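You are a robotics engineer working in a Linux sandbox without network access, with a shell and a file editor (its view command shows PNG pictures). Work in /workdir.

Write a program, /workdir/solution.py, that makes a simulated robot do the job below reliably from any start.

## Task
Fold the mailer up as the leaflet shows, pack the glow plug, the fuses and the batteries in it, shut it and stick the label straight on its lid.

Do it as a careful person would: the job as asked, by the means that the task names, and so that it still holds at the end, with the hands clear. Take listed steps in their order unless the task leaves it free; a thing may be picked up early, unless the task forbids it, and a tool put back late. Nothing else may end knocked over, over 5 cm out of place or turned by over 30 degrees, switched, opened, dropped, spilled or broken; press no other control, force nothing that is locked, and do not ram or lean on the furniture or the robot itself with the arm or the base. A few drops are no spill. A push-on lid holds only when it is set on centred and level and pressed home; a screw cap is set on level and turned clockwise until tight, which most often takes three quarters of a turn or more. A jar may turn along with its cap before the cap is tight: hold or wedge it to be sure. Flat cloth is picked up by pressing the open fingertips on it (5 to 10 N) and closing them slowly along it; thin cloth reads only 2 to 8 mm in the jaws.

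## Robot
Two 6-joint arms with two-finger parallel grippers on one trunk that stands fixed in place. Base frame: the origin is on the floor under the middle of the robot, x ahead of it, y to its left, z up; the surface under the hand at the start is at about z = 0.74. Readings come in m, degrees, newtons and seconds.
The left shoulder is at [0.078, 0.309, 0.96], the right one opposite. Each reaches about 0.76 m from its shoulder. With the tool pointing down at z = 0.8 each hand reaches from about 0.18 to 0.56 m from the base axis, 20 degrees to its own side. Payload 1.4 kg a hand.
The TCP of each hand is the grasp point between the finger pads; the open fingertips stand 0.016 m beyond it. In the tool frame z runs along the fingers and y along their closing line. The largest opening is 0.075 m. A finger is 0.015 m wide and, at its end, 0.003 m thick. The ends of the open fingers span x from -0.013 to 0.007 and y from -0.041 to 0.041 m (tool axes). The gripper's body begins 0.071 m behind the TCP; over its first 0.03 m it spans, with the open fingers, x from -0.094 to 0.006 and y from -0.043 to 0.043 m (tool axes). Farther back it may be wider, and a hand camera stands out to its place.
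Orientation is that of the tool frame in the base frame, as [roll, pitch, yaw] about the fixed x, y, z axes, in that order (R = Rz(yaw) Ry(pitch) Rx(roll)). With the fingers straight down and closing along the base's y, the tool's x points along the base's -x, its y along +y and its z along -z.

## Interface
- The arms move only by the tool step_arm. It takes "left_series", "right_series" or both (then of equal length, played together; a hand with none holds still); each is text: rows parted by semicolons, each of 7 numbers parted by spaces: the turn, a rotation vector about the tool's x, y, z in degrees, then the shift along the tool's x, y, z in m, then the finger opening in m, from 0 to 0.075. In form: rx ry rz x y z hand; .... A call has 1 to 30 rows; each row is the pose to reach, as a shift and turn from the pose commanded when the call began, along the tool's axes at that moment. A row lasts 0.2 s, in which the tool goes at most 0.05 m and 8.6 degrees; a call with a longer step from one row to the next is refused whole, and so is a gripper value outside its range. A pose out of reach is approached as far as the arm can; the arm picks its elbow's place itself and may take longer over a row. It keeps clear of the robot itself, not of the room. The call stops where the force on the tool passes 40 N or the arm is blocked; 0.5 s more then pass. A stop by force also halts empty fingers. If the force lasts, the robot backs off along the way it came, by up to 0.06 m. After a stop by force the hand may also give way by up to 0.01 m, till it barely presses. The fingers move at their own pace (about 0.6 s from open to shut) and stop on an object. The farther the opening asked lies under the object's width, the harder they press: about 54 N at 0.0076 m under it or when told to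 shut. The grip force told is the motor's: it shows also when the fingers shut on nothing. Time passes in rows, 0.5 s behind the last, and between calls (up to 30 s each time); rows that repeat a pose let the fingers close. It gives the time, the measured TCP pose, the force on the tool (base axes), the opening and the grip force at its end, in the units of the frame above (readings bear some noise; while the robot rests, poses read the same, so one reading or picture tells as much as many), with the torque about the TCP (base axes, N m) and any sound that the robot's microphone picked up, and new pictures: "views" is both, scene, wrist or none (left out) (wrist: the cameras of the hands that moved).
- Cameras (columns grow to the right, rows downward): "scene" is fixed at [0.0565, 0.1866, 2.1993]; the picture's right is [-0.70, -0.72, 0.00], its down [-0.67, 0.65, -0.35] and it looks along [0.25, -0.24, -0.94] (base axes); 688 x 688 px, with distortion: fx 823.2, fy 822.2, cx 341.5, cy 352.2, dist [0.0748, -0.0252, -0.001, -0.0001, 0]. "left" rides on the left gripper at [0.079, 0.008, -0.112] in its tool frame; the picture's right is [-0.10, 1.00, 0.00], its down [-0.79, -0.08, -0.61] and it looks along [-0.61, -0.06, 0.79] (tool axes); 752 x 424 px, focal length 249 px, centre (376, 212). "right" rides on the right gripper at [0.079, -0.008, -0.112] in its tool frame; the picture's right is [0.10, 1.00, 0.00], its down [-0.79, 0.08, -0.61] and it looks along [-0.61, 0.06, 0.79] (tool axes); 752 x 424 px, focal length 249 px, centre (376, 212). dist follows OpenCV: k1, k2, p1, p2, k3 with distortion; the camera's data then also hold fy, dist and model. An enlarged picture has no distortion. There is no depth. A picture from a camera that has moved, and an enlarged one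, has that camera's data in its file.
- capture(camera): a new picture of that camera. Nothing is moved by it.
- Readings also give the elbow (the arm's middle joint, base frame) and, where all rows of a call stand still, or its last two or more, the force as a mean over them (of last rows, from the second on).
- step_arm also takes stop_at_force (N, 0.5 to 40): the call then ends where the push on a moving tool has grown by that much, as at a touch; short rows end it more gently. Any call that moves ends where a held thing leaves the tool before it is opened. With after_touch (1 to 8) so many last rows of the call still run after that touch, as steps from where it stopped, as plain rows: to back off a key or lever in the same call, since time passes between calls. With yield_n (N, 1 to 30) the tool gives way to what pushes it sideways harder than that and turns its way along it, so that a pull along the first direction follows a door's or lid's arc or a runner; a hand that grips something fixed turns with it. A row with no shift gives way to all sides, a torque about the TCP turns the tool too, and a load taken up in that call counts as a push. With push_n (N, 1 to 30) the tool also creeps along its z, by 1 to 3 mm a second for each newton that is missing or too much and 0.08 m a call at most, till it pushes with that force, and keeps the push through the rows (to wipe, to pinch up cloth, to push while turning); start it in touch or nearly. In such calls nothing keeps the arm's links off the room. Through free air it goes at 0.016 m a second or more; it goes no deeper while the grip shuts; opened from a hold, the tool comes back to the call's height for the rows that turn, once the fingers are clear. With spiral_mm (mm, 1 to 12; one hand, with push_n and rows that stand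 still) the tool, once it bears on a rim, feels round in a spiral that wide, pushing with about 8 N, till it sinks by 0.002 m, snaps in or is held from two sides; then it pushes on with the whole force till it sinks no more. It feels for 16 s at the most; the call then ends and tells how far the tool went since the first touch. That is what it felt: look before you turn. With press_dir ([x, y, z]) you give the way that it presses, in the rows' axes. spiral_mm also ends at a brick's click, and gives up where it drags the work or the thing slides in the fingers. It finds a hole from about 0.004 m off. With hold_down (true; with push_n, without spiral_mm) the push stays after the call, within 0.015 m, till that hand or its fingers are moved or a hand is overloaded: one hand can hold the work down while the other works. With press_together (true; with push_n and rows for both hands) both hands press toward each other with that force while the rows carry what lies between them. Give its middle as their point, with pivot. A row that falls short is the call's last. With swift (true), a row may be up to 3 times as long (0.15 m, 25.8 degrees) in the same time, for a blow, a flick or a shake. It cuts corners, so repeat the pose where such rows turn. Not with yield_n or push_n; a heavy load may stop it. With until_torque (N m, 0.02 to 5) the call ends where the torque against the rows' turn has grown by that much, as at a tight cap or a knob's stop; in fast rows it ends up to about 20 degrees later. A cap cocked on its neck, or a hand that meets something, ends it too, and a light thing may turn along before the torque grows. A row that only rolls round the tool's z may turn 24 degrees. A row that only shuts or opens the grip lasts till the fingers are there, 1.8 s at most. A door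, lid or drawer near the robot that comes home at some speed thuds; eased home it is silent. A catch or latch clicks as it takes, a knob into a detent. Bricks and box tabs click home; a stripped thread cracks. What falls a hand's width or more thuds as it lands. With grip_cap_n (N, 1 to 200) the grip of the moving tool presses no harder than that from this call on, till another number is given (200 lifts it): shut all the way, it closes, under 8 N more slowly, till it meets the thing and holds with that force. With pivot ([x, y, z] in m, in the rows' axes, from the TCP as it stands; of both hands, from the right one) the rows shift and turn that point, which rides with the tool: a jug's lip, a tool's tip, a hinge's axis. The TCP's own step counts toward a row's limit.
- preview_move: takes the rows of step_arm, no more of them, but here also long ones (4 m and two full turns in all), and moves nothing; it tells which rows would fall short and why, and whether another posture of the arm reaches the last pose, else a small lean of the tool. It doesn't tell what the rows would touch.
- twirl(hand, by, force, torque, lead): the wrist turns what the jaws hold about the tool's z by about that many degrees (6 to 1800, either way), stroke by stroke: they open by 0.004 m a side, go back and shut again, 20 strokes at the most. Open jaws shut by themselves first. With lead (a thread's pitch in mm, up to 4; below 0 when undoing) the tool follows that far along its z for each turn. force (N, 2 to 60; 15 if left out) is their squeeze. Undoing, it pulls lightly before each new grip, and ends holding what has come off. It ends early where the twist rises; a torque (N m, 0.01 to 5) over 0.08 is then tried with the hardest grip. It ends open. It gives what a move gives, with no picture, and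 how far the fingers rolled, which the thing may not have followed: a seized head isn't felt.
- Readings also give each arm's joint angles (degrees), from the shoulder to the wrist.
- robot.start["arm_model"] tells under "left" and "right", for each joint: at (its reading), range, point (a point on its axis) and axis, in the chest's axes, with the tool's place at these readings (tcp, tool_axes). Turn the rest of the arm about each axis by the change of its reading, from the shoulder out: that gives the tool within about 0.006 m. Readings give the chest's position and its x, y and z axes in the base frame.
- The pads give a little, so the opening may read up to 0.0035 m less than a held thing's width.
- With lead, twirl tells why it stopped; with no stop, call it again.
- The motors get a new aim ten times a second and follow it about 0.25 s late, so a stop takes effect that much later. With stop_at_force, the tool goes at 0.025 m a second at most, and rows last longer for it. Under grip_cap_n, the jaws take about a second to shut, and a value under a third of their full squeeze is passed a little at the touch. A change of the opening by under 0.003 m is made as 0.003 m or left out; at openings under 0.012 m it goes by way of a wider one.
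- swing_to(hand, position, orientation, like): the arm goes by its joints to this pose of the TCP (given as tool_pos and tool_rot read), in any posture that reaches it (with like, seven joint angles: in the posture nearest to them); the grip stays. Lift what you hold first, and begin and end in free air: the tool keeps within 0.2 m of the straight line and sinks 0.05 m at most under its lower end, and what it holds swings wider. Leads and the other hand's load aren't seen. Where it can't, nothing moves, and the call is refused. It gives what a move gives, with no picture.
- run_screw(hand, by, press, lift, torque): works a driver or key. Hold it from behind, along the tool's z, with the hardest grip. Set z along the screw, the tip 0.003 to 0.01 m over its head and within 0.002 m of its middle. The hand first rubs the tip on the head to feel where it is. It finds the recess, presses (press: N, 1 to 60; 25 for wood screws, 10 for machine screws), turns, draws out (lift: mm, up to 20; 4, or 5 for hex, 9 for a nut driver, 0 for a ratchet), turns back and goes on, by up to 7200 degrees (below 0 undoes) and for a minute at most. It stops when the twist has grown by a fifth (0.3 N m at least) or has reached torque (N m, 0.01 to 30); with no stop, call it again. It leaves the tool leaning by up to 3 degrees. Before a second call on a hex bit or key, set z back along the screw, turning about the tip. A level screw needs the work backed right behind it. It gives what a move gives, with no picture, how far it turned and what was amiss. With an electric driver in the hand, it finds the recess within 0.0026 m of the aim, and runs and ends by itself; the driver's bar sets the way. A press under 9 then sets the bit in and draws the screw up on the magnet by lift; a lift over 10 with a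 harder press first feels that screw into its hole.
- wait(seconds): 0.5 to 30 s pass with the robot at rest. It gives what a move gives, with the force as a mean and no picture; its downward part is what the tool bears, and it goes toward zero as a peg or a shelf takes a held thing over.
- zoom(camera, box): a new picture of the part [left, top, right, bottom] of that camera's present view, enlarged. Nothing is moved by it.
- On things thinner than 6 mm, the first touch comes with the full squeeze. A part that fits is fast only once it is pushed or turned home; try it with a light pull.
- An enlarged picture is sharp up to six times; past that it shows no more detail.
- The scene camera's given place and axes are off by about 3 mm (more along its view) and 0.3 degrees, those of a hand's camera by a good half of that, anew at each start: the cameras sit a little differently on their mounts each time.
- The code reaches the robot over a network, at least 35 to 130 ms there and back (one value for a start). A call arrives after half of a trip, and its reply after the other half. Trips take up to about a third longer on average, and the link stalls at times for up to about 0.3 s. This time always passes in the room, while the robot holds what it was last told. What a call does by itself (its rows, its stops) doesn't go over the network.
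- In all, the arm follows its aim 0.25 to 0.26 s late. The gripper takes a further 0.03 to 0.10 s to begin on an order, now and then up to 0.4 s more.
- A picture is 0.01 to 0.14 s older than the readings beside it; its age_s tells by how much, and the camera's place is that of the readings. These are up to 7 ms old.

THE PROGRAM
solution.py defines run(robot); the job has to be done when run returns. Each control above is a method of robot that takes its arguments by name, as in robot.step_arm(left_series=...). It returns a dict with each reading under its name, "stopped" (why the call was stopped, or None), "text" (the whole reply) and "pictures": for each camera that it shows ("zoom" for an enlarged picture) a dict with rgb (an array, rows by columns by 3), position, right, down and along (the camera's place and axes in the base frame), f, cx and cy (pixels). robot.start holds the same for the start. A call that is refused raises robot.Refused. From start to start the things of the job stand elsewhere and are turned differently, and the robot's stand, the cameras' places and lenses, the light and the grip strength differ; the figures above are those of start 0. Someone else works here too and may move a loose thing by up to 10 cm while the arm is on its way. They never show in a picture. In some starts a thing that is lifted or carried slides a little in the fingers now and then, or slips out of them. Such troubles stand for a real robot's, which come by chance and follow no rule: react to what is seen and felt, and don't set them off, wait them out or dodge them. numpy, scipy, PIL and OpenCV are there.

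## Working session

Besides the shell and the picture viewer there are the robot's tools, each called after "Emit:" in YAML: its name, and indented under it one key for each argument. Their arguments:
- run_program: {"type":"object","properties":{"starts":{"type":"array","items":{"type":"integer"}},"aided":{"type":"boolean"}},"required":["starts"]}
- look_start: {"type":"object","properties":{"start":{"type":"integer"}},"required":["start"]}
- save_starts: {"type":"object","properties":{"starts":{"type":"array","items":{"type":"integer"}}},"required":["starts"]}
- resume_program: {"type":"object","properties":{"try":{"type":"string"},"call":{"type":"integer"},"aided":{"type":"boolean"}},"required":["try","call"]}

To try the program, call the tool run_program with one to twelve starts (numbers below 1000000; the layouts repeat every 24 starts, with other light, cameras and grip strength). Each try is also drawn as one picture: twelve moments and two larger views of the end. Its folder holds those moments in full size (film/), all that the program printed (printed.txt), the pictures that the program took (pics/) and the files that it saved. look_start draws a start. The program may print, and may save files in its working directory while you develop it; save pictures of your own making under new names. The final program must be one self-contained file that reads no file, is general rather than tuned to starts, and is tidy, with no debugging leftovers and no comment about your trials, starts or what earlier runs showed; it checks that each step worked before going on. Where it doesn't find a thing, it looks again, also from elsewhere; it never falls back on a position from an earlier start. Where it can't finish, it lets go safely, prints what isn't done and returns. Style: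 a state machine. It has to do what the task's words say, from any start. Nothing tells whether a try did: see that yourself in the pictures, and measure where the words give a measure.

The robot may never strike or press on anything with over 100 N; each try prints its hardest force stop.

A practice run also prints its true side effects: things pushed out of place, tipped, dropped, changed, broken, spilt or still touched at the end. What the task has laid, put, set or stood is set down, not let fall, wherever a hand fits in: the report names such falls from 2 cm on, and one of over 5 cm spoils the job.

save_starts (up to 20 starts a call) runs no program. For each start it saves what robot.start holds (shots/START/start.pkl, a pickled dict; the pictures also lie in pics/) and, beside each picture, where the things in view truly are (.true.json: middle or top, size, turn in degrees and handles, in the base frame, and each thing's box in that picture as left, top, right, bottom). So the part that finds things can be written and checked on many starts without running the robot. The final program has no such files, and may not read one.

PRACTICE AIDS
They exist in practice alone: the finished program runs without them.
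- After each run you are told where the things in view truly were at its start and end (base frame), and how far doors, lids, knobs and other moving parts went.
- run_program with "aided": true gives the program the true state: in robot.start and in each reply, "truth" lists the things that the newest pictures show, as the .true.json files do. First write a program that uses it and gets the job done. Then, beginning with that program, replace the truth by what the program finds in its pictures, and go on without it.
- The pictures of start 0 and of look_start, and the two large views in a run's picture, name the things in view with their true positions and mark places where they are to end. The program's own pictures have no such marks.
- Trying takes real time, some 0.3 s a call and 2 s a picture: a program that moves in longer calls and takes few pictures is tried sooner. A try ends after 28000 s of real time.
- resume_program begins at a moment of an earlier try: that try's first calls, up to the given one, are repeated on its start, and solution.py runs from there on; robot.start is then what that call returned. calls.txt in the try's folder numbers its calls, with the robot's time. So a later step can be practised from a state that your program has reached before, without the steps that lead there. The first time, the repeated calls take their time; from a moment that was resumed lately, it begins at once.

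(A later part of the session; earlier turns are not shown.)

```bash
cd /workdir; ls; wc -l src/*; cat src/38_moves.py
```

```text
dev
old
pics
runs
shots
solution.py
src
start0
   122 src/00_geom.py
   297 src/10_arm.py
    99 src/20_model.py
   315 src/30_vision.py
   131 src/35_things.py
   381 src/38_moves.py
   552 src/40_skills.py
   246 src/45_goods.py
   147 src/50_plan.py
   332 src/60_job.py
  2622 total


# ---------------------------------------------------------------- where fingers meet the card

CARD = 2 * HALF
WALL = 61       # the height of a double wall
LID = 60.5      # the height of the shut lid
ELASTIC = 16    # a crease bent by less than this springs back all the way
WALLS = ('front', 'back')
SIDES = {1: 'right', -1: 'left'}
KEPT = 0.55     # the share of a deep bend that stays
MIDDLE = pose([0, 40, 0])       # the flat mailer turns in the least room about this point
LIFTED = 10     # from this angle on, fingers get under a panel's edge
UPRIGHT = 64    # an ear that stays at this angle is folded


def on_edge(panel, angles, x, R, overlap):
    """Shut fingers that bear on a panel's free edge from outside and reach past it by the overlap."""
    F, away = panel_frames(angles)[panel], AWAY[panel]
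    edge = away * (OUTLINE[panel] @ away[:2]).max() + abs(np.cross(away, UP)) * x
    along, normal = F[:3, :3] @ away, F[:3, 2]
    inward = -R[:, 1] * np.sign(R[:, 1] @ away)
    face = unit(np.cross(np.cross(away, UP), inward))
    face = unit(face * -np.sign(face @ R[:, 2]) + 0.17 * inward)
    tip = apply(F, edge - UP * HALF) - overlap * (face if face @ normal > 0 else along)
    return pose(tip - 3 * inward, R)


def on_face(panel, angles, spot, R):
    """Shut fingers that bear on a panel's outer face, with their tips behind a spot on it."""
    F = panel_frames(angles)[panel]
    points = SHUT_FINGERS @ R.T @ F[:3, :3] + [*spot, 0]
    depth = points[outside(OUTLINE[panel], points) < 0, 2].max() + HALF
    return pose(apply(F, [*spot, -depth]), R)


class Bend:
    """The way of a hand that bends a crease.

    place(angles) gives the hand's pose. panel is the one that it pushes: across, and inward to its crease.
    give tells how far other creases yield meanwhile.
    """

    def __init__(self, angles, crease, panel, place, push, inward=0.0, give=None):
        self.rest, self.crease, self.panel, self.place = dict(angles), crease, panel, place
        self.push, self.inward, self.give = push, inward, give or {}
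        self.start = angles[crease]
        self.shift, self.outward, self.easing = np.zeros(3), 0.0, (45, 75)
        self.marks = (60, 100, 125)     # the angles at which the hand checks that it keeps its way

    def load(self, angle):
        return np.clip((angle - self.start) / ELASTIC, 0, 1)

    def angles(self, angle):
        given = {name: self.rest[name] + give * self.load(angle) for name, give in self.give.items()}
        return {**self.rest, **given, self.crease: angle}

    def pose(self, angle):
        return shifted(self.place(self.angles(angle)), self.shift)

    def opening(self, angle):
        return 0

    def directions(self, angle):
        """Along the pushed panel, away from its crease, and across it."""
        F = panel_frames(self.angles(angle))[self.panel]
        return F[:3, :3] @ AWAY[self.panel], F[:3, 2]

    def aside(self, angle):
        """The level direction in which the fingers come off the card."""
        along, across = self.directions(angle)
        upright_crease = self.panel.endswith(('ear', 'wing'))
        return heading(bearing(-across)) if upright_crease else AWAY[self.panel]

    def force(self, angle):
        along, across = self.directions(angle)
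        return across * self.push * self.load(angle) + along * (self.outward - np.interp(angle, self.easing, [self.inward, 0]))

    def left_at(self, angle):
        """The angle that the crease keeps after it was bent to this one."""
        return max(self.start, KEPT * angle - np.interp(angle, [20, 130], [8, 0]))

    def outcome(self, angle):
        """The angles that all creases concerned keep."""
        given = {name: self.rest[name] + max(0, give - ELASTIC) for name, give in self.give.items()}
        return {**given, self.crease: self.left_at(angle)}


def room_under(panel, angles, R):
    """How far fingers can reach past a panel's edge before they meet the table."""
    return max(0, on_edge(panel, angles, 0, R, 0)[2, 3] - standing(R, 0, 0)[2, 3])


def edge_bend(angles, crease, panel, x, R, overlap, push, inward, give=None):
    """A bend by a free edge, with as much of the overlap as there is room for."""
    overlap = min(overlap, room_under(panel, angles, R) / -R[2, 2])
    return Bend(angles, crease, panel, lambda bent: on_edge(panel, bent, x, R, overlap), push, inward, give)


class Prise(Bend):
    """Lifts a flat panel with one hand: one finger bears on the card behind the crease, and the other grips the edge."""

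    def __init__(self, angles, panel, x, camera):
        super().__init__(angles, panel, panel, None, 0)
        away = AWAY[panel]
        edge = away * (OUTLINE[panel] @ away[:2]).max() + [x, 0, HALF]
        self.first, self.width = pose(edge + away * (5 - OPEN / 2), attitude(camera, (bearing(away), 2.2))), OPEN

    def pose(self, angle):
        away = AWAY[self.panel]
        pivot = self.first[:3, 3] - away * (self.width / 2 + 1.5) + UP * HALF
        R = turn(np.cross(away, UP) * (angle - self.start) / 1.1)
        return pose(pivot - R @ pivot, R) @ self.first

    def opening(self, angle):
        return OPEN


class Lift(Bend):
    """Lifts a flat side: the pad of an open finger bears on its edge from outside, and rises."""

    def __init__(self, angles, side):
        super().__init__(angles, side + ' outer', side + ' inner', None, 2.5, 9.5, {side + ' top': 30, side + ' inner': 16})
        self.easing, self.sign = (2, 25), AWAY[self.panel][0]

    def pose(self, angle):
        T = on_edge(self.panel, self.angles(angle), 0, leaning(off_the_lid(self.rest), 7, self.sign), 0)
        return shifted(T, self.shift - T[:3, 1] * np.sign(T[0, 1]) * self.sign * (3 + self.opening(angle) / 2))

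    def opening(self, angle):
        return 44


def leaning(forward, outward, sign):
    """With the lid away from the robot: a hand that leans back from the lid, and out to the side of that sign."""
    return attitude(-90, (-90, forward), (90 - 90 * sign, outward))


def off_the_lid(angles):
    """How far a hand over a side has to lean back to keep clear of the lid."""
    return np.interp(angles['back'], [58, 90], [0, 27])


def ear_bend(angles, ear):
    sign = AWAY[ear][0]

    def place(bent):
        angle = bent[ear]
        if 'front' in ear:
            R = leaning(np.interp(angle, [0, 150], [5, 25]), np.interp(angle, [0, 150], [20, 10]), sign)
            return on_face(ear, bent, (sign * 122, -84), R)
        R = leaning(np.interp(angle, [15, 85, 150], [0, 38, 45]), np.interp(angle, [70, 150], [45, 12]), sign)
        return on_face(ear, bent, (sign * 119, 80), R)

    return Bend(angles, ear, ear, place, 1.8, 0.8)


def wing_bend(angles, wing):
    sign = AWAY[wing][0]

    def place(bent):
        angle = bent[wing]
        bent['lid'] += np.interp(angle, [40, 110, 150], [2, 0, -10]) * min(1, (angle - angles[wing]) / ELASTIC)
        return on_face(wing, bent, (sign * 112, 174), leaning(np.interp(angle, [15, 85, 155], [0, 35, 48]), 50, sign))

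    return Bend(angles, wing, wing, place, 1.0, 0.8)


def on_base(sign):
    return standing(leaning(32, 12, sign), sign * 35, -2, CARD)


def over_wall(sign):
    """Fingertips on the base, from a hand that reaches over a double wall."""
    return standing(leaning(27, 15, sign), sign * 28, -6, CARD)


def on_wall(sign):
    return standing(leaning(28, 35, sign), sign * 89, -12, WALL)


def on_front(angles, camera, x, lean):
    """Fingers astride the front wall."""
    R = attitude(camera, (camera, lean), (-90, np.clip(90 - angles['front'], 0, 24)))
    return pose(apply(panel_frames(angles)['front'], [x * cos(camera), -88, 0]), R)


def on_corner(angles, sign, lean, opening, panel):
    """Fingers astride the flap's crease, with the front one on the flap or the back one on the lid."""
    R = attitude(90 - 90 * sign, (90 - 90 * sign, 18), (-90, lean))
    way = 1 if panel == 'flap' else -1
    spot = apply(panel_frames(angles)[panel], (sign * 15, 224.3 + 30 * way, -HALF))
    return pose(spot + R[:, 1] * np.sign(R[1, 1]) * way * opening / 2 - R[:, 2] * 2, R)


def on_flap(angles, sign):
    """Fingers that take the flap by its faces."""
    R = attitude(90 - 90 * sign, (90 - 90 * sign, 20), (-90, angles['back'] + angles['lid'] + angles['flap'] - 90))
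    return pose(apply(panel_frames(angles)['flap'], (sign * 25, 236, 0)), R)


def between(stages, step=12):
    """Rows of numbers that lead from each stage to the next, without the first."""
    stages = np.array(stages, float)
    return [a + t * (b - a) for a, b in zip(stages, stages[1:])
            for t in np.linspace(0, 1, int(abs(b - a).max() / step) + 2)[1:]]


def on_ears(angles, sign, reach=35):
    """Open fingers whose slanting edges lie across the ears at one side, this far out: their pose and opening."""
    frames, side = panel_frames(angles), SIDES[sign]
    x, y = sign * (90 + reach), np.interp(reach, [28, 52.5], [111, 97])
    front, back = apply(frames[side + ' front ear'], (x, -y, 0)), apply(frames[side + ' back ear'], (x, y, 0))
    R = attitude(90 + 90 * sign, (90 - 90 * sign, 50))
    return pose((front + back) / 2 + R @ [14, 0, 8], R), back[1] - front[1] - 9


def double_wall(sign):
    """The angles of a side that is rolled in."""
    return {SIDES[sign] + part: angle for part, angle in ((' outer', 90), (' top', 88), (' inner', 92), (' front ear', 90), (' back ear', 90))}


class Roll(Bend):
    """Raises a side wall and rolls its inner wall down: first with one finger, then between the two.

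    Its angle is the outer wall's up to 90, and goes on with the turn of the inner wall.
    """

    def __init__(self, angles, side):
        super().__init__(angles, side + ' outer', side + ' inner', None, 1.7, 1.0)
        self.top, self.sign = side + ' top', AWAY[self.panel][0]
        turned = angles[self.top] + angles[self.panel]
        self.begun = 105 + turned if turned > 65 else 0      # the angle to which an earlier roll has left it

    def angles(self, angle):
        turned = max(self.rest[self.top] + self.rest[self.panel] + 15 * self.load(angle), angle - 90)
        top = min(turned * 0.72, 105)
        return {**self.rest, self.crease: min(angle, 90), self.top: top, self.panel: turned - top}

    def grasp(self, angle):
        """The hand's pose and opening."""
        if angle < self.begun:
            T, opening = self.grasp(self.begun)
            frames = [panel_frames(self.angles(stage))[self.crease] for stage in (angle, self.begun)]
            return frames[0] @ inv(frames[1]) @ T, opening
        lean = np.interp(angle, [90, 180, 240], [30, 13, -7])
        R = leaning(31, lean, self.sign)
        outward = R[:, 1] * np.sign(R[0, 1]) * self.sign
        upper = on_edge(self.panel, self.angles(angle), 0, R, np.interp(angle, [220, 250], [36, 10]))
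        upper = shifted(upper, -outward * np.interp(angle, [150, 225], [0, 3]))
        wall = 93.2 + HALF + np.interp(angle, [135, 190, 245], [30, 16, 4])
        opening = 72 if angle < 135 else np.clip((wall - self.sign * upper[0, 3]) / cos(lean), 14, 72)
        return shifted(upper, outward * opening / 2), opening

    def pose(self, angle):
        return self.grasp(angle)[0]

    def opening(self, angle):
        return self.grasp(angle)[1]

    def force(self, angle):
        along, across = self.directions(angle)
        wall = -AWAY[self.panel] * np.interp(angle, [200, 270], [0, 2])
        push = np.interp(angle, [60, 120, 160, 220, 240], [self.push, 3, 5.5, 5.5, 1]) * self.load(angle)
        return across * push + along * np.interp(angle, [45, 90, 220, 240], [-1, 0, 0, 2]) + wall

    def outcome(self, angle):
        return double_wall(self.sign)


def has_handle(angles):
    """Whether the mailer can be taken by its front wall."""
    return angles['front'] > 45 > angles['lid']


def flat_spots(angles):
    """Where fingertips can bear on the mailer to drag it."""
    if angles['lid'] > 45:
        return [(0, 0, LID)]
    spots = [('base', 0, 0), ('lid', 0, 168), ('flap', 0, 248), ('back', 0, 85)]
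    for sign, side in SIDES.items():
        spots += [(panel, sign * x, y) for panel, x, y in (
            ('base', 60, 0), (side + ' inner', 188, 0), (side + ' outer', 122, 0), ('front', 45, -84),
            (side + ' front ear', 112, -84), (side + ' back ear', 112, 84), (side + ' wing', 100, 180))]
    frames = panel_frames(angles)
    return [(x, y, CARD) for panel, x, y in spots if apply(frames[panel], (x, y, 0))[2] < 9]


# ---------------------------------------------------------------- the order of the folds

class Move:
    """A bend up to a goal, by the right hand (sign 1) or the left one (-1), and where the other hand holds the mailer.

    keys are poses that the hands pass, each with its hand's sign.
    """

    def __init__(self, sign, bend, goal, held=None, holding='press'):
        self.sign, self.bend, self.goal, self.held, self.holding = sign, bend, goal, held, holding
        self.name = 'bending the %s to %d degrees' % (bend.crease, goal)
        poses = [bend.pose(angle) for angle in np.linspace(bend.start, goal, 4)]
        self.beside = shifted(poses[0], bend.aside(bend.start) * (9 if isinstance(bend, Lift) else 12))
        self.above = shifted(self.beside, -poses[0][:3, 2] * 55)
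        self.keys = [(sign, T) for T in poses + [shifted(self.beside, bend.aside(bend.start) * bend.opening(bend.start) / 2), raised(self.above, 85)]]
        self.keys += [] if held is None else [(-sign, held), (-sign, raised(held, 85))]


def raised(T, height):
    return shifted(T, UP * max(0, height - T[2, 3]))


def wall_move(angles, side, enough):
    """The next move that stands the back wall up, and the front wall to this angle, with the lid to the left (side 1) or the right (-1)."""
    x, camera = -35 * side, 90 + 90 * side
    if any(angles[name] > 40 for name in PANELS if name.endswith('ear')):
        return None
    if angles['back'] < 30 and angles['flap'] < LIFTED:
        return Move(-side, Prise(angles, 'flap', x, camera), 42)
    if angles['front'] < LIFTED:
        return Move(-side, Prise(angles, 'front', x, camera), 42)
    if angles['back'] < 60 and angles['front'] < 45:
        bend = edge_bend(angles, 'back', 'flap', 1.5 * x, attitude(camera, (90, 35)), 22, 1.3, 0.7, {'lid': 12, 'flap': 4})
        return Move(-side, bend, 131, standing(attitude(camera, (-90, 50)), 0, -35, CARD))
    if angles['front'] < enough:
        lean, y = (35, 35) if angles['back'] < 30 else (10, 13)
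        bend = edge_bend(angles, 'front', 'front', x, attitude(camera, (-90, 45)), 16, 5.5, 2)
        bend.marks = (60, 85, 97, 108, 118, 128)
        return Move(side, bend, 139, standing(attitude(camera, (90, lean)), x, y, CARD))
    return None


def rolled(angles, sign):
    """Whether a side is a double wall. Only then does its outer wall stay upright."""
    outer, top, inner = (angles[SIDES[sign] + part] for part in (' outer', ' top', ' inner'))
    return outer > 80 and top + inner > 90


def holding_down(angles, sign):
    return over_wall(sign) if rolled(angles, sign) else on_base(sign)


def ear_move(angles):
    """The next move that folds an ear in, with the lid away from the robot."""
    for sign, side in SIDES.items():
        for ear in (side + ' back ear', side + ' front ear'):
            if angles[ear] < UPRIGHT and angles[side + ' outer'] < 25:
                return Move(sign, ear_bend(angles, ear), 150, holding_down(angles, -sign))
    return None


def side_move(angles):
    """The next move that lifts both sides off the table, raises one and rolls it into a double wall."""
    rooms = {sign: room_under(side + ' inner', angles, leaning(0, 0, sign)) for sign, side in SIDES.items() if not rolled(angles, sign)}
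    for sign in sorted(rooms, key=lambda sign: rooms[sign] >= 4):
        side, room, held = SIDES[sign], rooms[sign], holding_down(angles, -sign)
        outer, top, inner = (side + part for part in (' outer', ' top', ' inner'))
        if room < 4:
            return Move(sign, Lift(angles, side), 17, held)
        if room < 68 and angles[outer] < 45:
            R = leaning(off_the_lid(angles), 25, sign)
            return Move(sign, edge_bend(angles, outer, inner, 0, R, min(room - 2, 14), 1.7, 2, {top: 12, inner: 16}), 70, held)
        if rolled(angles, -sign):
            return Move(sign, Roll(angles, side), 250, on_front(angles, 90 + 90 * sign, 40, 42), 'pinch')
        return Move(sign, Roll(angles, side), 250, on_ears(angles, -sign)[0], 'clamp')
    return None


def wing_move(angles, enough):
    """The next move that folds a wing of the lid to this angle, while the other hand pinches the front wall."""
    for sign, side in SIDES.items():
        if angles[side + ' wing'] < enough:
            return Move(sign, wing_bend(angles, side + ' wing'), 168, on_front(angles, 90 + 90 * sign, 40, 25), 'pinch')
    return None


def rehearse(angles, next_move):
    """All moves that follow from these angles, and the angles in the end."""
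    moves = []
    while move := next_move(angles):
        moves.append(move)
        angles = {**angles, **move.bend.outcome(move.goal)}
    return moves, angles
```

```bash
cd /workdir; cat src/40_skills.py
```

```text
# ---------------------------------------------------------------- skills

HOLD = 22       # the force with which a hand holds the mailer down
DRAG = 10       # that with which a fingertip bears on what it drags


def shelf_distance(X):
    """How near points come to the shelf that the robot's arms stand on."""
    return np.max([X[:, 0] - 155, abs(X[:, 1]) - 425, X[:, 2] - 170], 0).min()


def apart(X, Y):
    return cKDTree(X).query(Y)[0].min()


def longest(tracks):
    """Of hands, each with a track, the first with the longest one."""
    arm, track = max(tracks, key=lambda entry: len(entry[1]))
    if len(track) < 2:
        raise Trouble('the mailer is out of reach')
    return arm, track


class Worker:
    """The movements that the job is made of. Poses are given in the mailer's frame."""

    def __init__(self, robot):
        self.rig = Rig(robot)
        self.left, self.right = self.rig.arms['left'], self.rig.arms['right']
        self.hand = {1: self.right, -1: self.left}
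        self.mailer = Tracker(self.rig)
        self.angles = self.mailer.angles
        self.cartons, self.label = goods(), Label()
        self.things = self.cartons + [self.label]
        self.tabs = Counter()               # by a side's sign: how many of its two tabs have clicked home
        self.front_enough = 70              # the angle that the front wall has to keep
        self.wings_enough = 86              # from this angle on, a wing is expected to slip inside its wall
        self.near, self.far = 348, 625      # from where to where ahead of the robot the table is known to be free

    def at(self, T):
        return self.mailer.M @ T

    def way(self, v):
        return self.mailer.M[:3, :3] @ v

    def where(self, arm):
        return inv(self.mailer.M) @ arm.true_pose()

    @staticmethod
    def up(arm, height):
        """The path on which a hand eases off and rises to a height."""
        path = Path(arm).by(NO_FORCE, rows=1 + int(np.linalg.norm(arm.force) > 8))
        rise = height - path.pose[2, 3]
        return path.by(UP * rise, within=np.inf) if rise > 3 else path

    def room(self, X, but=None):
        """How near points come to the robot's own shelf or the things on the table."""
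        things = [thing.distance(X).min() for thing in self.things if thing.T is not None and thing is not but]
        return min([shelf_distance(X)] + things)

    def clearance(self, arm, poses, shape=None, but=None):
        """How near a hand in these poses comes to the mailer or to anything else."""
        X = np.vstack([arm.body(T, shape) for T in poses])
        return min(self.room(X, but), card_distance(self.angles, apply(inv(self.mailer.M), X)))

    def other(self, arm):
        return self.left if arm is self.right else self.right

    def nearest_first(self):
        return (self.left, self.right) if self.mailer.M[1, 3] > 0 else (self.right, self.left)

    def route(self, arm, T, height=80, alone=True):
        """A path that rises to a height and goes on to a pose of the base frame, by a detour where it must."""
        other = self.other(arm).body(self.other(arm).true_pose())

        def room(poses):
            hands = [apart(arm.body(step), other) - 14 for step in poses if alone]
            return min([self.clearance(arm, poses)] + hands)

        start = self.up(arm, height).pose
        enough = min(22, room([start, T]) - 3)
        detours = [np.zeros(3), UP * 70, self.way([0, -110, 0]), np.array([-70, 0, 30]), np.array([-110, 0, 90]), np.array([0, 90 * arm.side, 20])]
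        ways = [(shifted(start, a), shifted(T, b)) for a in detours for b in detours]
        paths = []
        for A, B in sorted(ways, key=lambda w: gap(start, w[0])[0] + gap(*w)[0] + gap(w[1], T)[0]):
            path = self.up(arm, height).grip(0)
            first = len(path.rows) - 1
            if all(max(gap(start, step)) <= 1 or arm.posture(step) is not None for step in (A, B, T)):
                for step in (A, B, T):
                    if max(gap(path.pose, step)) > 1.5:
                        path.swing(step)
                paths.append((room([arm.forward(row[0]) for row in path.rows[first:]]), path))
                if paths[-1][0] >= enough:
                    break
        if not paths:
            raise Trouble('the %s hand cannot reach its place' % arm.name)
        return max(paths, key=lambda entry: entry[0])[1]

    def go(self, *goals, height=80, **options):
        """Takes hands to poses of the base frame. One waits for the other as long as it takes to keep them apart."""
        paths = [self.route(arm, T, height, len(goals) == 1) for arm, T in goals]
        if len(paths) == 2:
            tracks = [[path.arm.body(path.arm.forward(row[0])) for row in path.rows] for path in paths]

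            def merit(delay):
                n = max(map(len, tracks)) + abs(delay)
                rows = [np.clip(np.arange(n) - max(0, way * delay), 0, len(track) - 1) for track, way in zip(tracks, (1, -1))]
                return min(45, *[apart(tracks[0][i], tracks[1][j]) for i, j in zip(*rows)]) - abs(delay) / 10

            delay = max((0, 4, -4, 9, -9, len(tracks[1]), -len(tracks[0])), key=merit)
            paths[delay < 0].rows[:0] = paths[delay < 0].rows[:1] * abs(delay)
        self.rig.play(*paths, **options)
        self.rig.rest()
        for arm, T in goals:
            if arm.slack or gap(arm.true_pose(), T)[0] > 12:
                LOG('RESYNC', arm.name, arm.slack, (arm.true_pose() - T)[:3, 3])
                self.rig.swing_to(arm, arm.aim - arm.offset)

    def park(self, *arms, beyond=()):
        """Takes hands out to their own sides, beyond the mailer and these poses, from where their cameras overlook it."""
        y = np.clip([T[1, 3] for T in (self.mailer.M, *beyond)], -130, 160)
        self.go(*[(arm, pose([300, arm.side * (305 + max(arm.side * y)), 190], attitude(130 * arm.side, (150 * arm.side, 12)))) for arm in arms])

    def look(self):
        """Checks the mailer's place and creases with the hands' cameras."""
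        if not self.mailer.observe(*map(self.rig.picture, HANDS)):
            raise Trouble('the mailer is not to be seen')

    def review(self, *creases):
        """Looks at the whole mailer from both sides, with an open mind about these creases."""
        self.park(self.left, self.right)
        self.mailer.expect({name: self.angles[name] for name in creases}, UNSURE)
        self.look()

    def approach(self, height, *goals, **options):
        """Takes hands to this height above their places and looks; again if the mailer has been moved."""
        for _ in range(3):
            before = self.mailer.M
            self.go(*[(arm, self.at(raised(T, height))) for arm, T in goals], height=max(height, 80), **options)
            self.look()
            if max(gap(before, self.mailer.M)) < 15:
                return
        raise Trouble('the mailer does not lie still')

    def hold(self, arm, T, force, against=NO_FORCE):
        """A hand comes down on the card and presses."""
        T = self.at(T)
        against = self.way(against)
        path = Path(arm).grip(0).to(shifted(T, UP * 12), rows=3).dwell().to(T, -UP * 2, rows=2).dwell()
        self.rig.play(path.to(T, (against - UP * force) / 2, rows=2))
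        if abs(arm.true_pose()[2, 3] - T[2, 3]) > 14:
            raise Trouble('the %s hand did not come down on the card' % arm.name)
        excess = np.clip(arm.felt[2] - force / 2, -4, 10)
        self.rig.play(Path(arm).to(T, against - UP * (force - excess), rows=2))
        REP('hold', arm)

    def pinch(self, arm, T, depth=45, force=30):
        """Takes a panel between the fingers."""
        self.rig.play(Path(arm).grip(30).to(self.at(shifted(T, -T[:3, 2] * depth)), rows=2).to(self.at(T), step=15))
        self.rig.settle(arm, self.at(T), 2.5)
        self.rig.play(Path(arm).grip(0).dwell(3), grip_cap_n=force)
        REP('pinched', arm)
        if arm.width < 1:
            raise Trouble('the fingers missed the card')

    def unpinch(self, arm):
        path = Path(arm).to(arm.true_pose(), rows=2).grip(30).dwell(3)
        self.rig.play(path.by(-path.pose[:3, 2] * 60), grip_cap_n=200)

    def clamp(self, arm, sign):
        """Draws the ears at one side together, which stands the front and the back wall upright."""
        bias = 0
        for _ in range(5):
            walls = np.array([self.angles[name] for name in WALLS])
            reach = next((r for r in range(35, 45) if on_ears(self.angles, sign, r)[1] < OPEN), 45)
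            path = Path(arm)
            for t in np.r_[0, 0, np.linspace(0, 1, 9)]:
                T, opening = on_ears({**self.angles, **dict(zip(WALLS, walls + t * (94 - walls)))}, sign, reach)
                above = not path.rows
                path.grip(opening).to(self.at(shifted(T, [0, bias, 10 * above])), -UP * min(14, 1.5 * len(path.rows)), rows=1 + 2 * above)
            self.rig.play(path.dwell())
            REP('clamped', arm)
            self.mailer.expect({name: 88 for name in WALLS}, UNSURE)
            self.look()
            front, back = (self.angles[name] for name in WALLS)
            if min(front, back) > 82.5:
                return
            bias += np.clip(0.25 * (front - back), -2.5, 2.5)
            self.rig.play(self.up(arm, 80))
            self.mailer.expect({name: min(self.angles[name], 76) for name in WALLS}, 6)
            self.look()
        raise Trouble('the front and the back wall do not come upright')

    def withdraw(self, height, *arms):
        self.rig.play(*[self.up(arm, height) for arm in arms])
        self.look()

    def touch(self, move):
        """One hand holds the mailer, and the other comes against the card where the bend begins."""
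        arm, holder, bend = self.hand[move.sign], self.hand[-move.sign], move.bend
        touch, aside = bend.pose(bend.start), bend.aside(bend.start)
        above, beside = move.above, move.beside
        if move.holding == 'pinch':
            self.park(arm)
            self.approach(90, (holder, move.held))
            self.pinch(holder, move.held)
            self.rig.play(Path(holder).to(holder.true_pose(), -UP * 16, rows=2))
            self.approach(80, (arm, above))
        elif move.holding == 'clamp':
            self.approach(90, (holder, move.held), (arm, above))
            self.clamp(holder, -move.sign)
        else:
            self.approach(80, (holder, move.held), (arm, above))
            self.hold(holder, move.held, np.clip(4.5 * bend.push, 19, HOLD), aside * min(6, 2 + bend.inward))
        self.mailer.expect({name: self.angles[name] for name in bend.outcome(bend.start)}, 5)
        self.mailer.expect({bend.crease: bend.start}, UNSURE)
        height = touch[2, 3] - standing(touch[:3, :3], 0, 0, 0, bend.opening(bend.start))[2, 3]
        down = -UP * np.interp(height, [0, 3], [3.5 if isinstance(bend, Lift) else 1, 0])
        path = Path(arm).grip(bend.opening(bend.start)).to(self.at(above)).to(self.at(blend(above, beside, 0.75))).to(self.at(beside), down, rows=2)
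        self.rig.play(path.to(self.at(touch), down - self.way(aside) * bend.inward, rows=3).dwell())
        error = self.where(arm)[:3, 3] - touch[:3, 3]
        LOG('touch', bend.crease, error, 'F', self.mailer.M[:3, :3].T @ arm.felt)
        if isinstance(bend, Lift):
            bend.shift = np.clip(error, -6, 6)

    def follow(self, arm, bend, start, goal):
        path = Path(arm)
        for angle in np.linspace(start, goal, int((goal - start) / 11) + 2)[1:]:
            path.grip(bend.opening(angle)).to(self.at(bend.pose(angle)), self.way(bend.force(angle)), 10 if isinstance(bend, Lift) else 30)
        return path

    def stroke(self, arm, bend, goal):
        """Bends a crease towards the goal, harder while the fingers lag behind, and tells the angle reached."""
        angles = np.arange(bend.start, goal + 30)
        places = np.array([bend.pose(angle)[:3, 3] for angle in angles])
        marks = [bend.start] + [mark for mark in bend.marks if bend.start + 20 < mark < goal - 12] + [goal] * 4
        for start, mark in zip(marks, marks[1:]):
            self.rig.play(self.follow(arm, bend, start, mark))
            here = self.where(arm)[:3, 3]
            misses = np.linalg.norm(places - here, axis=1)
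            reached = angles[misses.argmin()]
            REP('   stroke %.0f/%.0f off %.0f push %.1f out %.1f' % (reached, mark, misses.min(), bend.push, bend.outward), arm)
            if misses.min() > 32 or reached > goal - 2 - bend.inward / 2:
                break
            along, across = bend.directions(reached)
            bend.push += np.clip(0.2 * (bend.pose(mark)[:3, 3] - here) @ across, -1, 2)
            if reached > 50:
                bend.outward += np.clip(0.2 * (places[misses.argmin()] - here) @ along, -1, 2.5)
        return reached

    def release(self, arm, bend, angle):
        """The fingers go back with the card until it stays, and get clear of it."""
        path, rest = Path(arm), bend.left_at(angle)
        for step in np.linspace(angle, rest, int((angle - rest) / 15) + 2)[1:]:
            path.to(self.at(shifted(bend.pose(step), bend.aside(step) * 12 * isinstance(bend, Lift))))
        self.mailer.expect(bend.outcome(angle), 6)
        self.rig.play(path.by(self.way(bend.aside(rest)) * 12).by(-path.pose[:3, 2] * 55))

    def fold(self, move):
        """Bends a crease past the angle at which it is to stay, lets it set, and looks at it."""
        arm = self.hand[move.sign]
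        self.touch(move)
        reached = self.stroke(arm, move.bend, move.goal)
        if move.goal > 60:
            self.rig.wait(3)
            REP('   dwell', arm)
        self.release(arm, move.bend, reached)
        self.let_off(move)

    def let_off(self, move):
        """Both hands rise from the mailer after a move, and look at it."""
        arm, holder = self.hand[move.sign], self.hand[-move.sign]
        if move.holding == 'pinch':
            self.rig.play(self.up(arm, 90))
            self.unpinch(holder)
        self.withdraw(90, arm, holder)

    def prise(self, move):
        """Presses on the card, draws the other finger in to a flat panel's edge, and tips the hand back."""
        arm, bend = self.hand[move.sign], move.bend
        self.park(self.other(arm))
        self.approach(50, (arm, bend.first))
        T, rest = self.at(bend.first), bend.left_at(move.goal)
        self.rig.play(Path(arm).grip(OPEN).to(shifted(T, UP * 8), rows=3))
        self.rig.settle(arm, shifted(T, UP * 8))
        for _ in range(4):
            self.rig.play(Path(arm).to(T, -UP * 2, rows=2).to(T, -UP * 16, rows=3).dwell())
            self.rig.play(Path(arm).grip(OPEN - 13).dwell(3), grip_cap_n=25)
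            REP('prise', arm)
            bend.first, bend.width = pose(self.where(arm)[:3, 3], bend.first[:3, :3]), arm.width
            path = Path(arm).grip(40).dwell(2)
            for angle in np.linspace(bend.start, move.goal, 8)[1:]:
                path.to(self.at(bend.pose(angle)), -UP * 18)
            self.rig.play(path.dwell(2), grip_cap_n=9)
            REP('prised', arm)
            if arm.width > 48:      # the edge has not slipped from the finger
                break
            self.rig.play(Path(arm).by(NO_FORCE, force=-UP * 6).grip(OPEN).dwell(3))
        self.mailer.expect({bend.crease: rest}, UNSURE)
        self.rig.play(Path(arm).to(self.at(bend.pose(rest)), -UP * 4).grip(OPEN).dwell(2))
        self.rig.play(Path(arm).by(self.way(AWAY[bend.panel]) * 4).by(UP * 60), grip_cap_n=200)
        self.look()

    def roll(self, move):
        """Raises a side, rolls it in between the front and the back wall, and draws its tabs into their slots."""
        arm, roll = self.hand[move.sign], move.bend
        self.touch(move)
        self.rig.play(self.follow(arm, roll, roll.start, 155))
        self.mailer.expect({roll.crease: 50, roll.top: 45, roll.panel: 15}, UNSURE)
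        for parting in (6, 12):
            self.rig.play(self.part_walls(move, parting))
            self.rig.play(self.follow(arm, roll, 155, 220).dwell(2))
            REP('curled', arm)
            if self.where(arm)[2, 3] < roll.pose(220)[2, 3] + 13:
                self.rig.play(self.follow(arm, roll, 220, move.goal).dwell(), self.part_walls(move, -parting - 2))
                REP('rolled', arm)
                self.mailer.expect({roll.crease: 57, roll.top: 50, roll.panel: 62}, UNSURE)
                self.lock(arm, move.sign)
                break
            self.rig.play(Path(arm).grip(roll.opening(155)).to(self.at(roll.pose(155)), rows=4))
            self.rig.play(self.part_walls(move, -parting))
        self.rig.play(self.up(arm, 80 if self.tabs[move.sign] else 125))
        REP('up', arm)
        self.let_off(move)

    def part_walls(self, move, by):
        """The path on which the holding hand moves the front and the back wall apart."""
        holder = self.hand[-move.sign]
        if move.holding == 'clamp':
            return Path(holder).grip(max(holder.opening + by, 13)).dwell(2)
        return Path(holder).by(NO_FORCE, force=holder.force + self.way([0, -by / 3, 0]), rows=2)

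    def lock(self, arm, sign):
        """Fingers astride a rolled side work at it until its tabs click home, and open."""
        before, place = self.rig.clicks, arm.true_pose()[:3, 3]
        place[2] = min(place[2], 20)
        for pinch in (8, 6, 10, 5, 8):
            self.squeeze(arm, sign, place)
            if 4 < arm.width < 11 and self.rig.clicks < before + 2:
                self.draw_down(arm, pinch)
            if arm.width < 4 or self.rig.clicks > before:
                break
            self.rig.play(Path(arm).to(arm.true_pose()).grip(arm.width + 6).dwell())
        self.count_tabs(sign, self.rig.clicks - before)
        self.rig.play(Path(arm).to(arm.true_pose(), rows=2).grip(arm.width + 22).dwell(2), grip_cap_n=200)

    def count_tabs(self, sign, clicks):
        """Two tabs in their slots lock a side, and two locked sides the walls between them."""
        self.tabs[sign] += clicks
        if self.tabs[sign]:
            self.mailer.know(double_wall(sign), 3 * (self.tabs[sign] < 2))
        if min(self.tabs[1], self.tabs[-1]) >= 2:
            self.mailer.know(dict.fromkeys(WALLS, 90), 0)

    def squeeze(self, arm, sign, place):
        """Shuts a double wall. The hand rocks outward meanwhile, which lifts the tabs over the base."""
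        inward, outward, upright = (pose(place, self.way(leaning(31, lean, sign))) for lean in (-7, 4, 0))
        self.rig.play(Path(arm).to(inward, step=10).grip(0).dwell(2).to(outward, rows=3).dwell().to(upright).dwell(), grip_cap_n=25)
        REP('squeezed', arm)

    def draw_down(self, arm, pinch):
        """Grips a shut double wall so lightly that the fingers slide down it, and take the inner wall along."""
        self.rig.play(Path(arm).to(arm.true_pose()).grip(arm.width + 4).dwell())
        self.rig.play(Path(arm).grip(0).dwell(4), grip_cap_n=pinch)
        REP('regripped %d' % pinch, arm)
        self.rig.play(Path(arm).by(-UP * 2, force=-UP * 21, rows=5).dwell())
        REP('slid', arm)

    def seat(self, arm, sign, y):
        """Presses a double wall down by its top, which drives its tabs home."""
        T, before = standing(leaning(28, 0, sign), sign * 88.5, y, WALL + 1), self.rig.clicks
        self.approach(85, (arm, T))
        self.hold(arm, T, 18)
        self.rig.play(Path(arm).dwell(3))
        self.count_tabs(sign, self.rig.clicks - before)
        self.withdraw(85, arm)

    def relock(self, arm, sign):
        """Takes a double wall between the fingers again, and works at its tabs."""
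        T = pose([sign * 88, 0, 20], leaning(31, 0, sign))
        self.approach(85, (arm, T))
        self.rig.play(Path(arm).grip(36).dwell(3).to(self.at(T), step=15))
        self.lock(arm, sign)
        self.withdraw(90, arm)

    def crease_flap(self, arm, holder, sign):
        """Takes the flap between the fingers and turns it over as far as the wrist allows."""
        def grasp(lid, flap):
            return self.at(on_flap({**self.angles, 'lid': lid, 'flap': flap}, sign))

        def through(*stages):
            path = Path(arm)
            for lid, flap in between(stages):
                path.to(grasp(lid, flap))
            return path

        T = on_flap(self.angles, sign)
        self.approach(80, (arm, shifted(T, -T[:3, 2] * 55)), (holder, on_wall(-sign)))
        self.hold(holder, on_wall(-sign), 20)
        start = self.angles['lid'], self.angles['flap']
        self.pinch(arm, on_flap(self.angles, sign), 52)
        far = next(flap for flap in range(104, 60, -2) if arm.solve(grasp(-14, flap + 4), arm.aim)[1] < 1)
        self.rig.play(through(start, (-14, far)).dwell(2))
        REP('turned %d' % far, arm)
        self.rig.wait(2)
        self.rig.play(through((-14, far), (0, KEPT * far)))
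        self.unpinch(arm)
        self.mailer.expect({'flap': KEPT * far, 'lid': 0}, UNSURE)
        self.withdraw(90, holder)

    def astride(self, arm, sign, panel, *stages):
        """The path through stages of lid angle, flap angle, the hand's lean, its opening and its downward push."""
        path = Path(arm)
        for lid, flap, lean, opening, push in between(stages):
            T = on_corner({**self.angles, 'lid': lid, 'flap': flap}, sign, lean, opening, panel)
            path.grip(opening).to(self.at(T), -UP * push)
        return path

    def tuck(self, arm, sign):
        """Pinches the corner of lid and flap, and brings it down so that the flap goes in behind the front wall."""
        self.approach(0, (arm, shifted(on_corner(self.angles, sign, 10, 46, 'flap'), UP * 30)))
        lid, flap = self.angles['lid'], self.angles['flap']
        T = self.at(on_corner(self.angles, sign, 10, 46, 'flap'))
        self.rig.play(Path(arm).grip(46).to(shifted(T, UP * 15), rows=3))
        self.rig.settle(arm, shifted(T, UP * 15), 2)
        self.rig.play(Path(arm).to(T, -UP, rows=2))
        REP('landed', arm)
        self.rig.play(self.astride(arm, sign, 'flap', (lid, flap, 10, 46, 1), (max(lid, 5), flap + 15, 10, 46, 5), (max(lid, 8), 95, 8, 46, 5),
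                                   (max(lid, 14), 118, 3, 44, 5), (max(lid, 24), 120, 0, 36, 5), (max(lid, 30), 132, 5, 26, 3), (45, 132, 20, 26, 2.5),
                                   (72, 130, 45, 26, 2)), grip_cap_n=15)
        REP('over', arm)
        if gap(arm.true_pose(), arm.forward(arm.aim))[0] > 25:
            self.wings_enough = max(self.wings_enough, min(self.angles[side + ' wing'] for side in SIDES.values()) + 3)
            raise Trouble('a wing does not go in')
        self.rig.play(self.astride(arm, sign, 'lid', (72, 130, 45, 26, 2), (76, 100, 18, 36, 3), (80, 95, 15, 56, 4), (91, 90, 15, 56, 14)).dwell(3), grip_cap_n=200)
        self.rig.play(self.up(arm, 140))
        self.mailer.expect({'lid': 88, 'flap': 90}, UNSURE)
        self.look()

    def passable(self, arm, poses):
        """These poses, up to the first in which a hand cannot work on the mailer."""
        def fits(T):
            home, X = arm.points[0] - T[:3, 3], arm.body(T, UPPER_POINTS)
            return (abs(wrap(bearing(T[:3, 0]) - bearing(home))) < 120 and np.linalg.norm(home[:2]) < 575
                    and X[:, 2].min() > 15 and shelf_distance(X) > 30 and self.room(arm.body(T)) > 12
                    and all(arm.posture(step) is not None for step in (T, raised(T, 90))))

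        return list(takewhile(fits, poses))

    def trail(self, arm, spot, course):
        """The poses in which a fingertip can follow a spot of the mailer along a course, as far as it can."""
        places, best = [apply(M, spot) for M in course], []
        places = list(takewhile(lambda place: place[0] > self.near and np.linalg.norm((place - arm.points[0])[:2]) < 590, places))
        if len(places) < 2:
            return best
        home = bearing(arm.points[0] - places[0])
        for lean, camera in product((22, 36, 10, 50), (0, 50 * arm.side, -50 * arm.side, 95 * arm.side, -95 * arm.side)):
            poses = [standing(attitude(home + camera, (home, lean)), *place) for place in places]
            if len(best) < len(poses) and self.passable(arm, [poses[len(best)]]) and self.clearance(arm, poses[:1], UPPER_POINTS) > 12:
                best = max(best, self.passable(arm, poses), key=len)
        return best

    def land(self, *tracks):
        """Sets shut fingers down, with care, at the starts of their tracks, and presses."""
        self.rig.play(*[Path(arm).grip(0).to(shifted(track[0], UP * 12), rows=3) for arm, track in tracks])
        for arm, track in tracks:
            self.rig.settle(arm, shifted(track[0], UP * 12), 2)
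        self.rig.play(*[Path(arm).to(track[0], -UP * 2, rows=2).to(track[0], -UP * DRAG, rows=3).dwell() for arm, track in tracks])
        LOG('landed', *[((arm.true_pose() - track[0])[:3, 3], arm.felt) for arm, track in tracks])

    def haul(self, *tracks, down=0.0):
        """Hands follow their tracks in step, pressing down with this force, and make up for their lag in the end."""
        paths = [Path(arm) for arm, _ in tracks]
        for path, (_, track) in zip(paths, tracks):
            for A, B in zip(track, track[1:]):
                step = (B - A)[:3, 3]
                path.to(B, down * (0.5 * step / max(np.linalg.norm(step), 8) - UP), 45, rows=2)
        self.rig.play(*[path.dwell() for path in paths])
        for _ in range(2):
            lags = [(arm, (track[-1] - arm.true_pose())[:3, 3] * [1, 1, 0]) for arm, track in tracks]
            REP('hauling lag %s' % [round(np.linalg.norm(lag)) for _, lag in lags], *[arm for arm, _ in lags])
            if not 5 < max(np.linalg.norm(lag) for _, lag in lags) < 40:
                break
            self.rig.play(*[Path(arm).by(lag, force=arm.force, rows=2).dwell() for arm, lag in lags])

    def lift_off(self, *arms):
        """Hands that have slid something relax where they are, and rise."""
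        self.rig.play(*[Path(arm).to(arm.true_pose(), rows=3).by(UP * 80) for arm in arms])

    def reach_for(self, *tracks):
        """Takes hands above the starts of their tracks. Tells whether the mailer still lies where it did, and the tracks as they now lie."""
        before = self.mailer.M
        self.approach(90, *[(arm, inv(before) @ track[0]) for arm, track in tracks])
        if max(gap(before, self.mailer.M)) > 20:
            return []
        return [(arm, [self.at(inv(before) @ T) for T in track]) for arm, track in tracks]

    def steer(self, course):
        """Takes the mailer by its front wall along a course of poses, as far as one grip reaches."""
        tracks = [(arm, self.passable(arm, [M @ on_front(self.angles, camera, 18, 15) for M in course]))
                  for camera in (0, 180) for arm in self.nearest_first()]
        arm, track = longest(tracks)
        G = inv(course[0]) @ track[0]
        self.park(self.other(arm), beyond=track)
        if self.reach_for((arm, track)):
            self.pinch(arm, G, force=20)
            held, start = shifted(G, (self.where(arm) - G)[:3, 3] * [1, 1, 0]), arm.true_pose()
            self.haul((arm, [M @ held for M in course[:len(track)]]))
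            self.mailer.follow(held[:3, 3], arm.true_pose()[:3, 3], turn_of((arm.true_pose() @ inv(start))[:3, :3])[2])
            self.unpinch(arm)
            self.look()

    def slide(self, course):
        """Slides the mailer along a straight course with a fingertip, as far as it reaches."""
        spots = sorted(flat_spots(self.angles), key=lambda spot: np.linalg.norm(spot - MIDDLE[:3, 3]))[:6]
        arm, track = longest((arm, self.trail(arm, spot, course)) for spot in spots for arm in self.nearest_first())
        self.park(self.other(arm), beyond=track)
        self.drag_mailer((arm, track))

    def swivel(self, course):
        """Turns the mailer along a course with a fingertip of each hand, as far as they reach."""
        def clear(ends):
            lines = [np.linspace(arm.points[0], T[:3, 3], 12)[:, :2] for arm, T in zip(arms, ends)]
            return apart(*lines) > 170 and apart(*[arm.body(T) for arm, T in zip(arms, ends)]) > 60

        def leverage(steps):
            return (len(steps) - 1) * gap(*steps[0])[0] if steps else 0

        arms, best = (self.left, self.right), []
        pairs = product(*[[self.trail(arm, spot, course[:9]) for spot in flat_spots(self.angles)] for arm in arms])
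        for steps in sorted((list(zip(*pair)) for pair in pairs), key=leverage, reverse=True):
            if leverage(steps) > leverage(best):
                best = max(best, list(takewhile(clear, steps)), key=leverage)
        if not best:
            raise Trouble('the mailer is out of reach')
        self.drag_mailer(*zip(arms, zip(*best)))

    def drag_mailer(self, *tracks):
        """Fingertips drag the mailer along their tracks. It slips a little under them."""
        LOG('tracks', *[(arm.name, (inv(self.mailer.M) @ track[0])[:2, 3], track[0][:2, 3], track[-1][:2, 3], len(track), round(bearing(track[0][:3, 0])), round(np.degrees(np.arccos(-track[0][2, 2])))) for arm, track in tracks])
        if tracks := self.reach_for(*tracks):
            self.land(*tracks)
            before = np.array([arm.true_pose()[:3, 3] for arm, _ in tracks])
            self.haul(*tracks, down=DRAG)
            after = before + 0.8 * ([arm.true_pose()[:3, 3] for arm, _ in tracks] - before)
            twist = wrap(bearing(after[-1] - after[0]) - bearing(before[-1] - before[0]))
            self.mailer.follow(apply(inv(self.mailer.M), before.mean(0)), after.mean(0), twist)
            LOG('hauled', self.mailer.x[24:27], true_place())
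            self.lift_off(*[arm for arm, _ in tracks])
            self.look()
```

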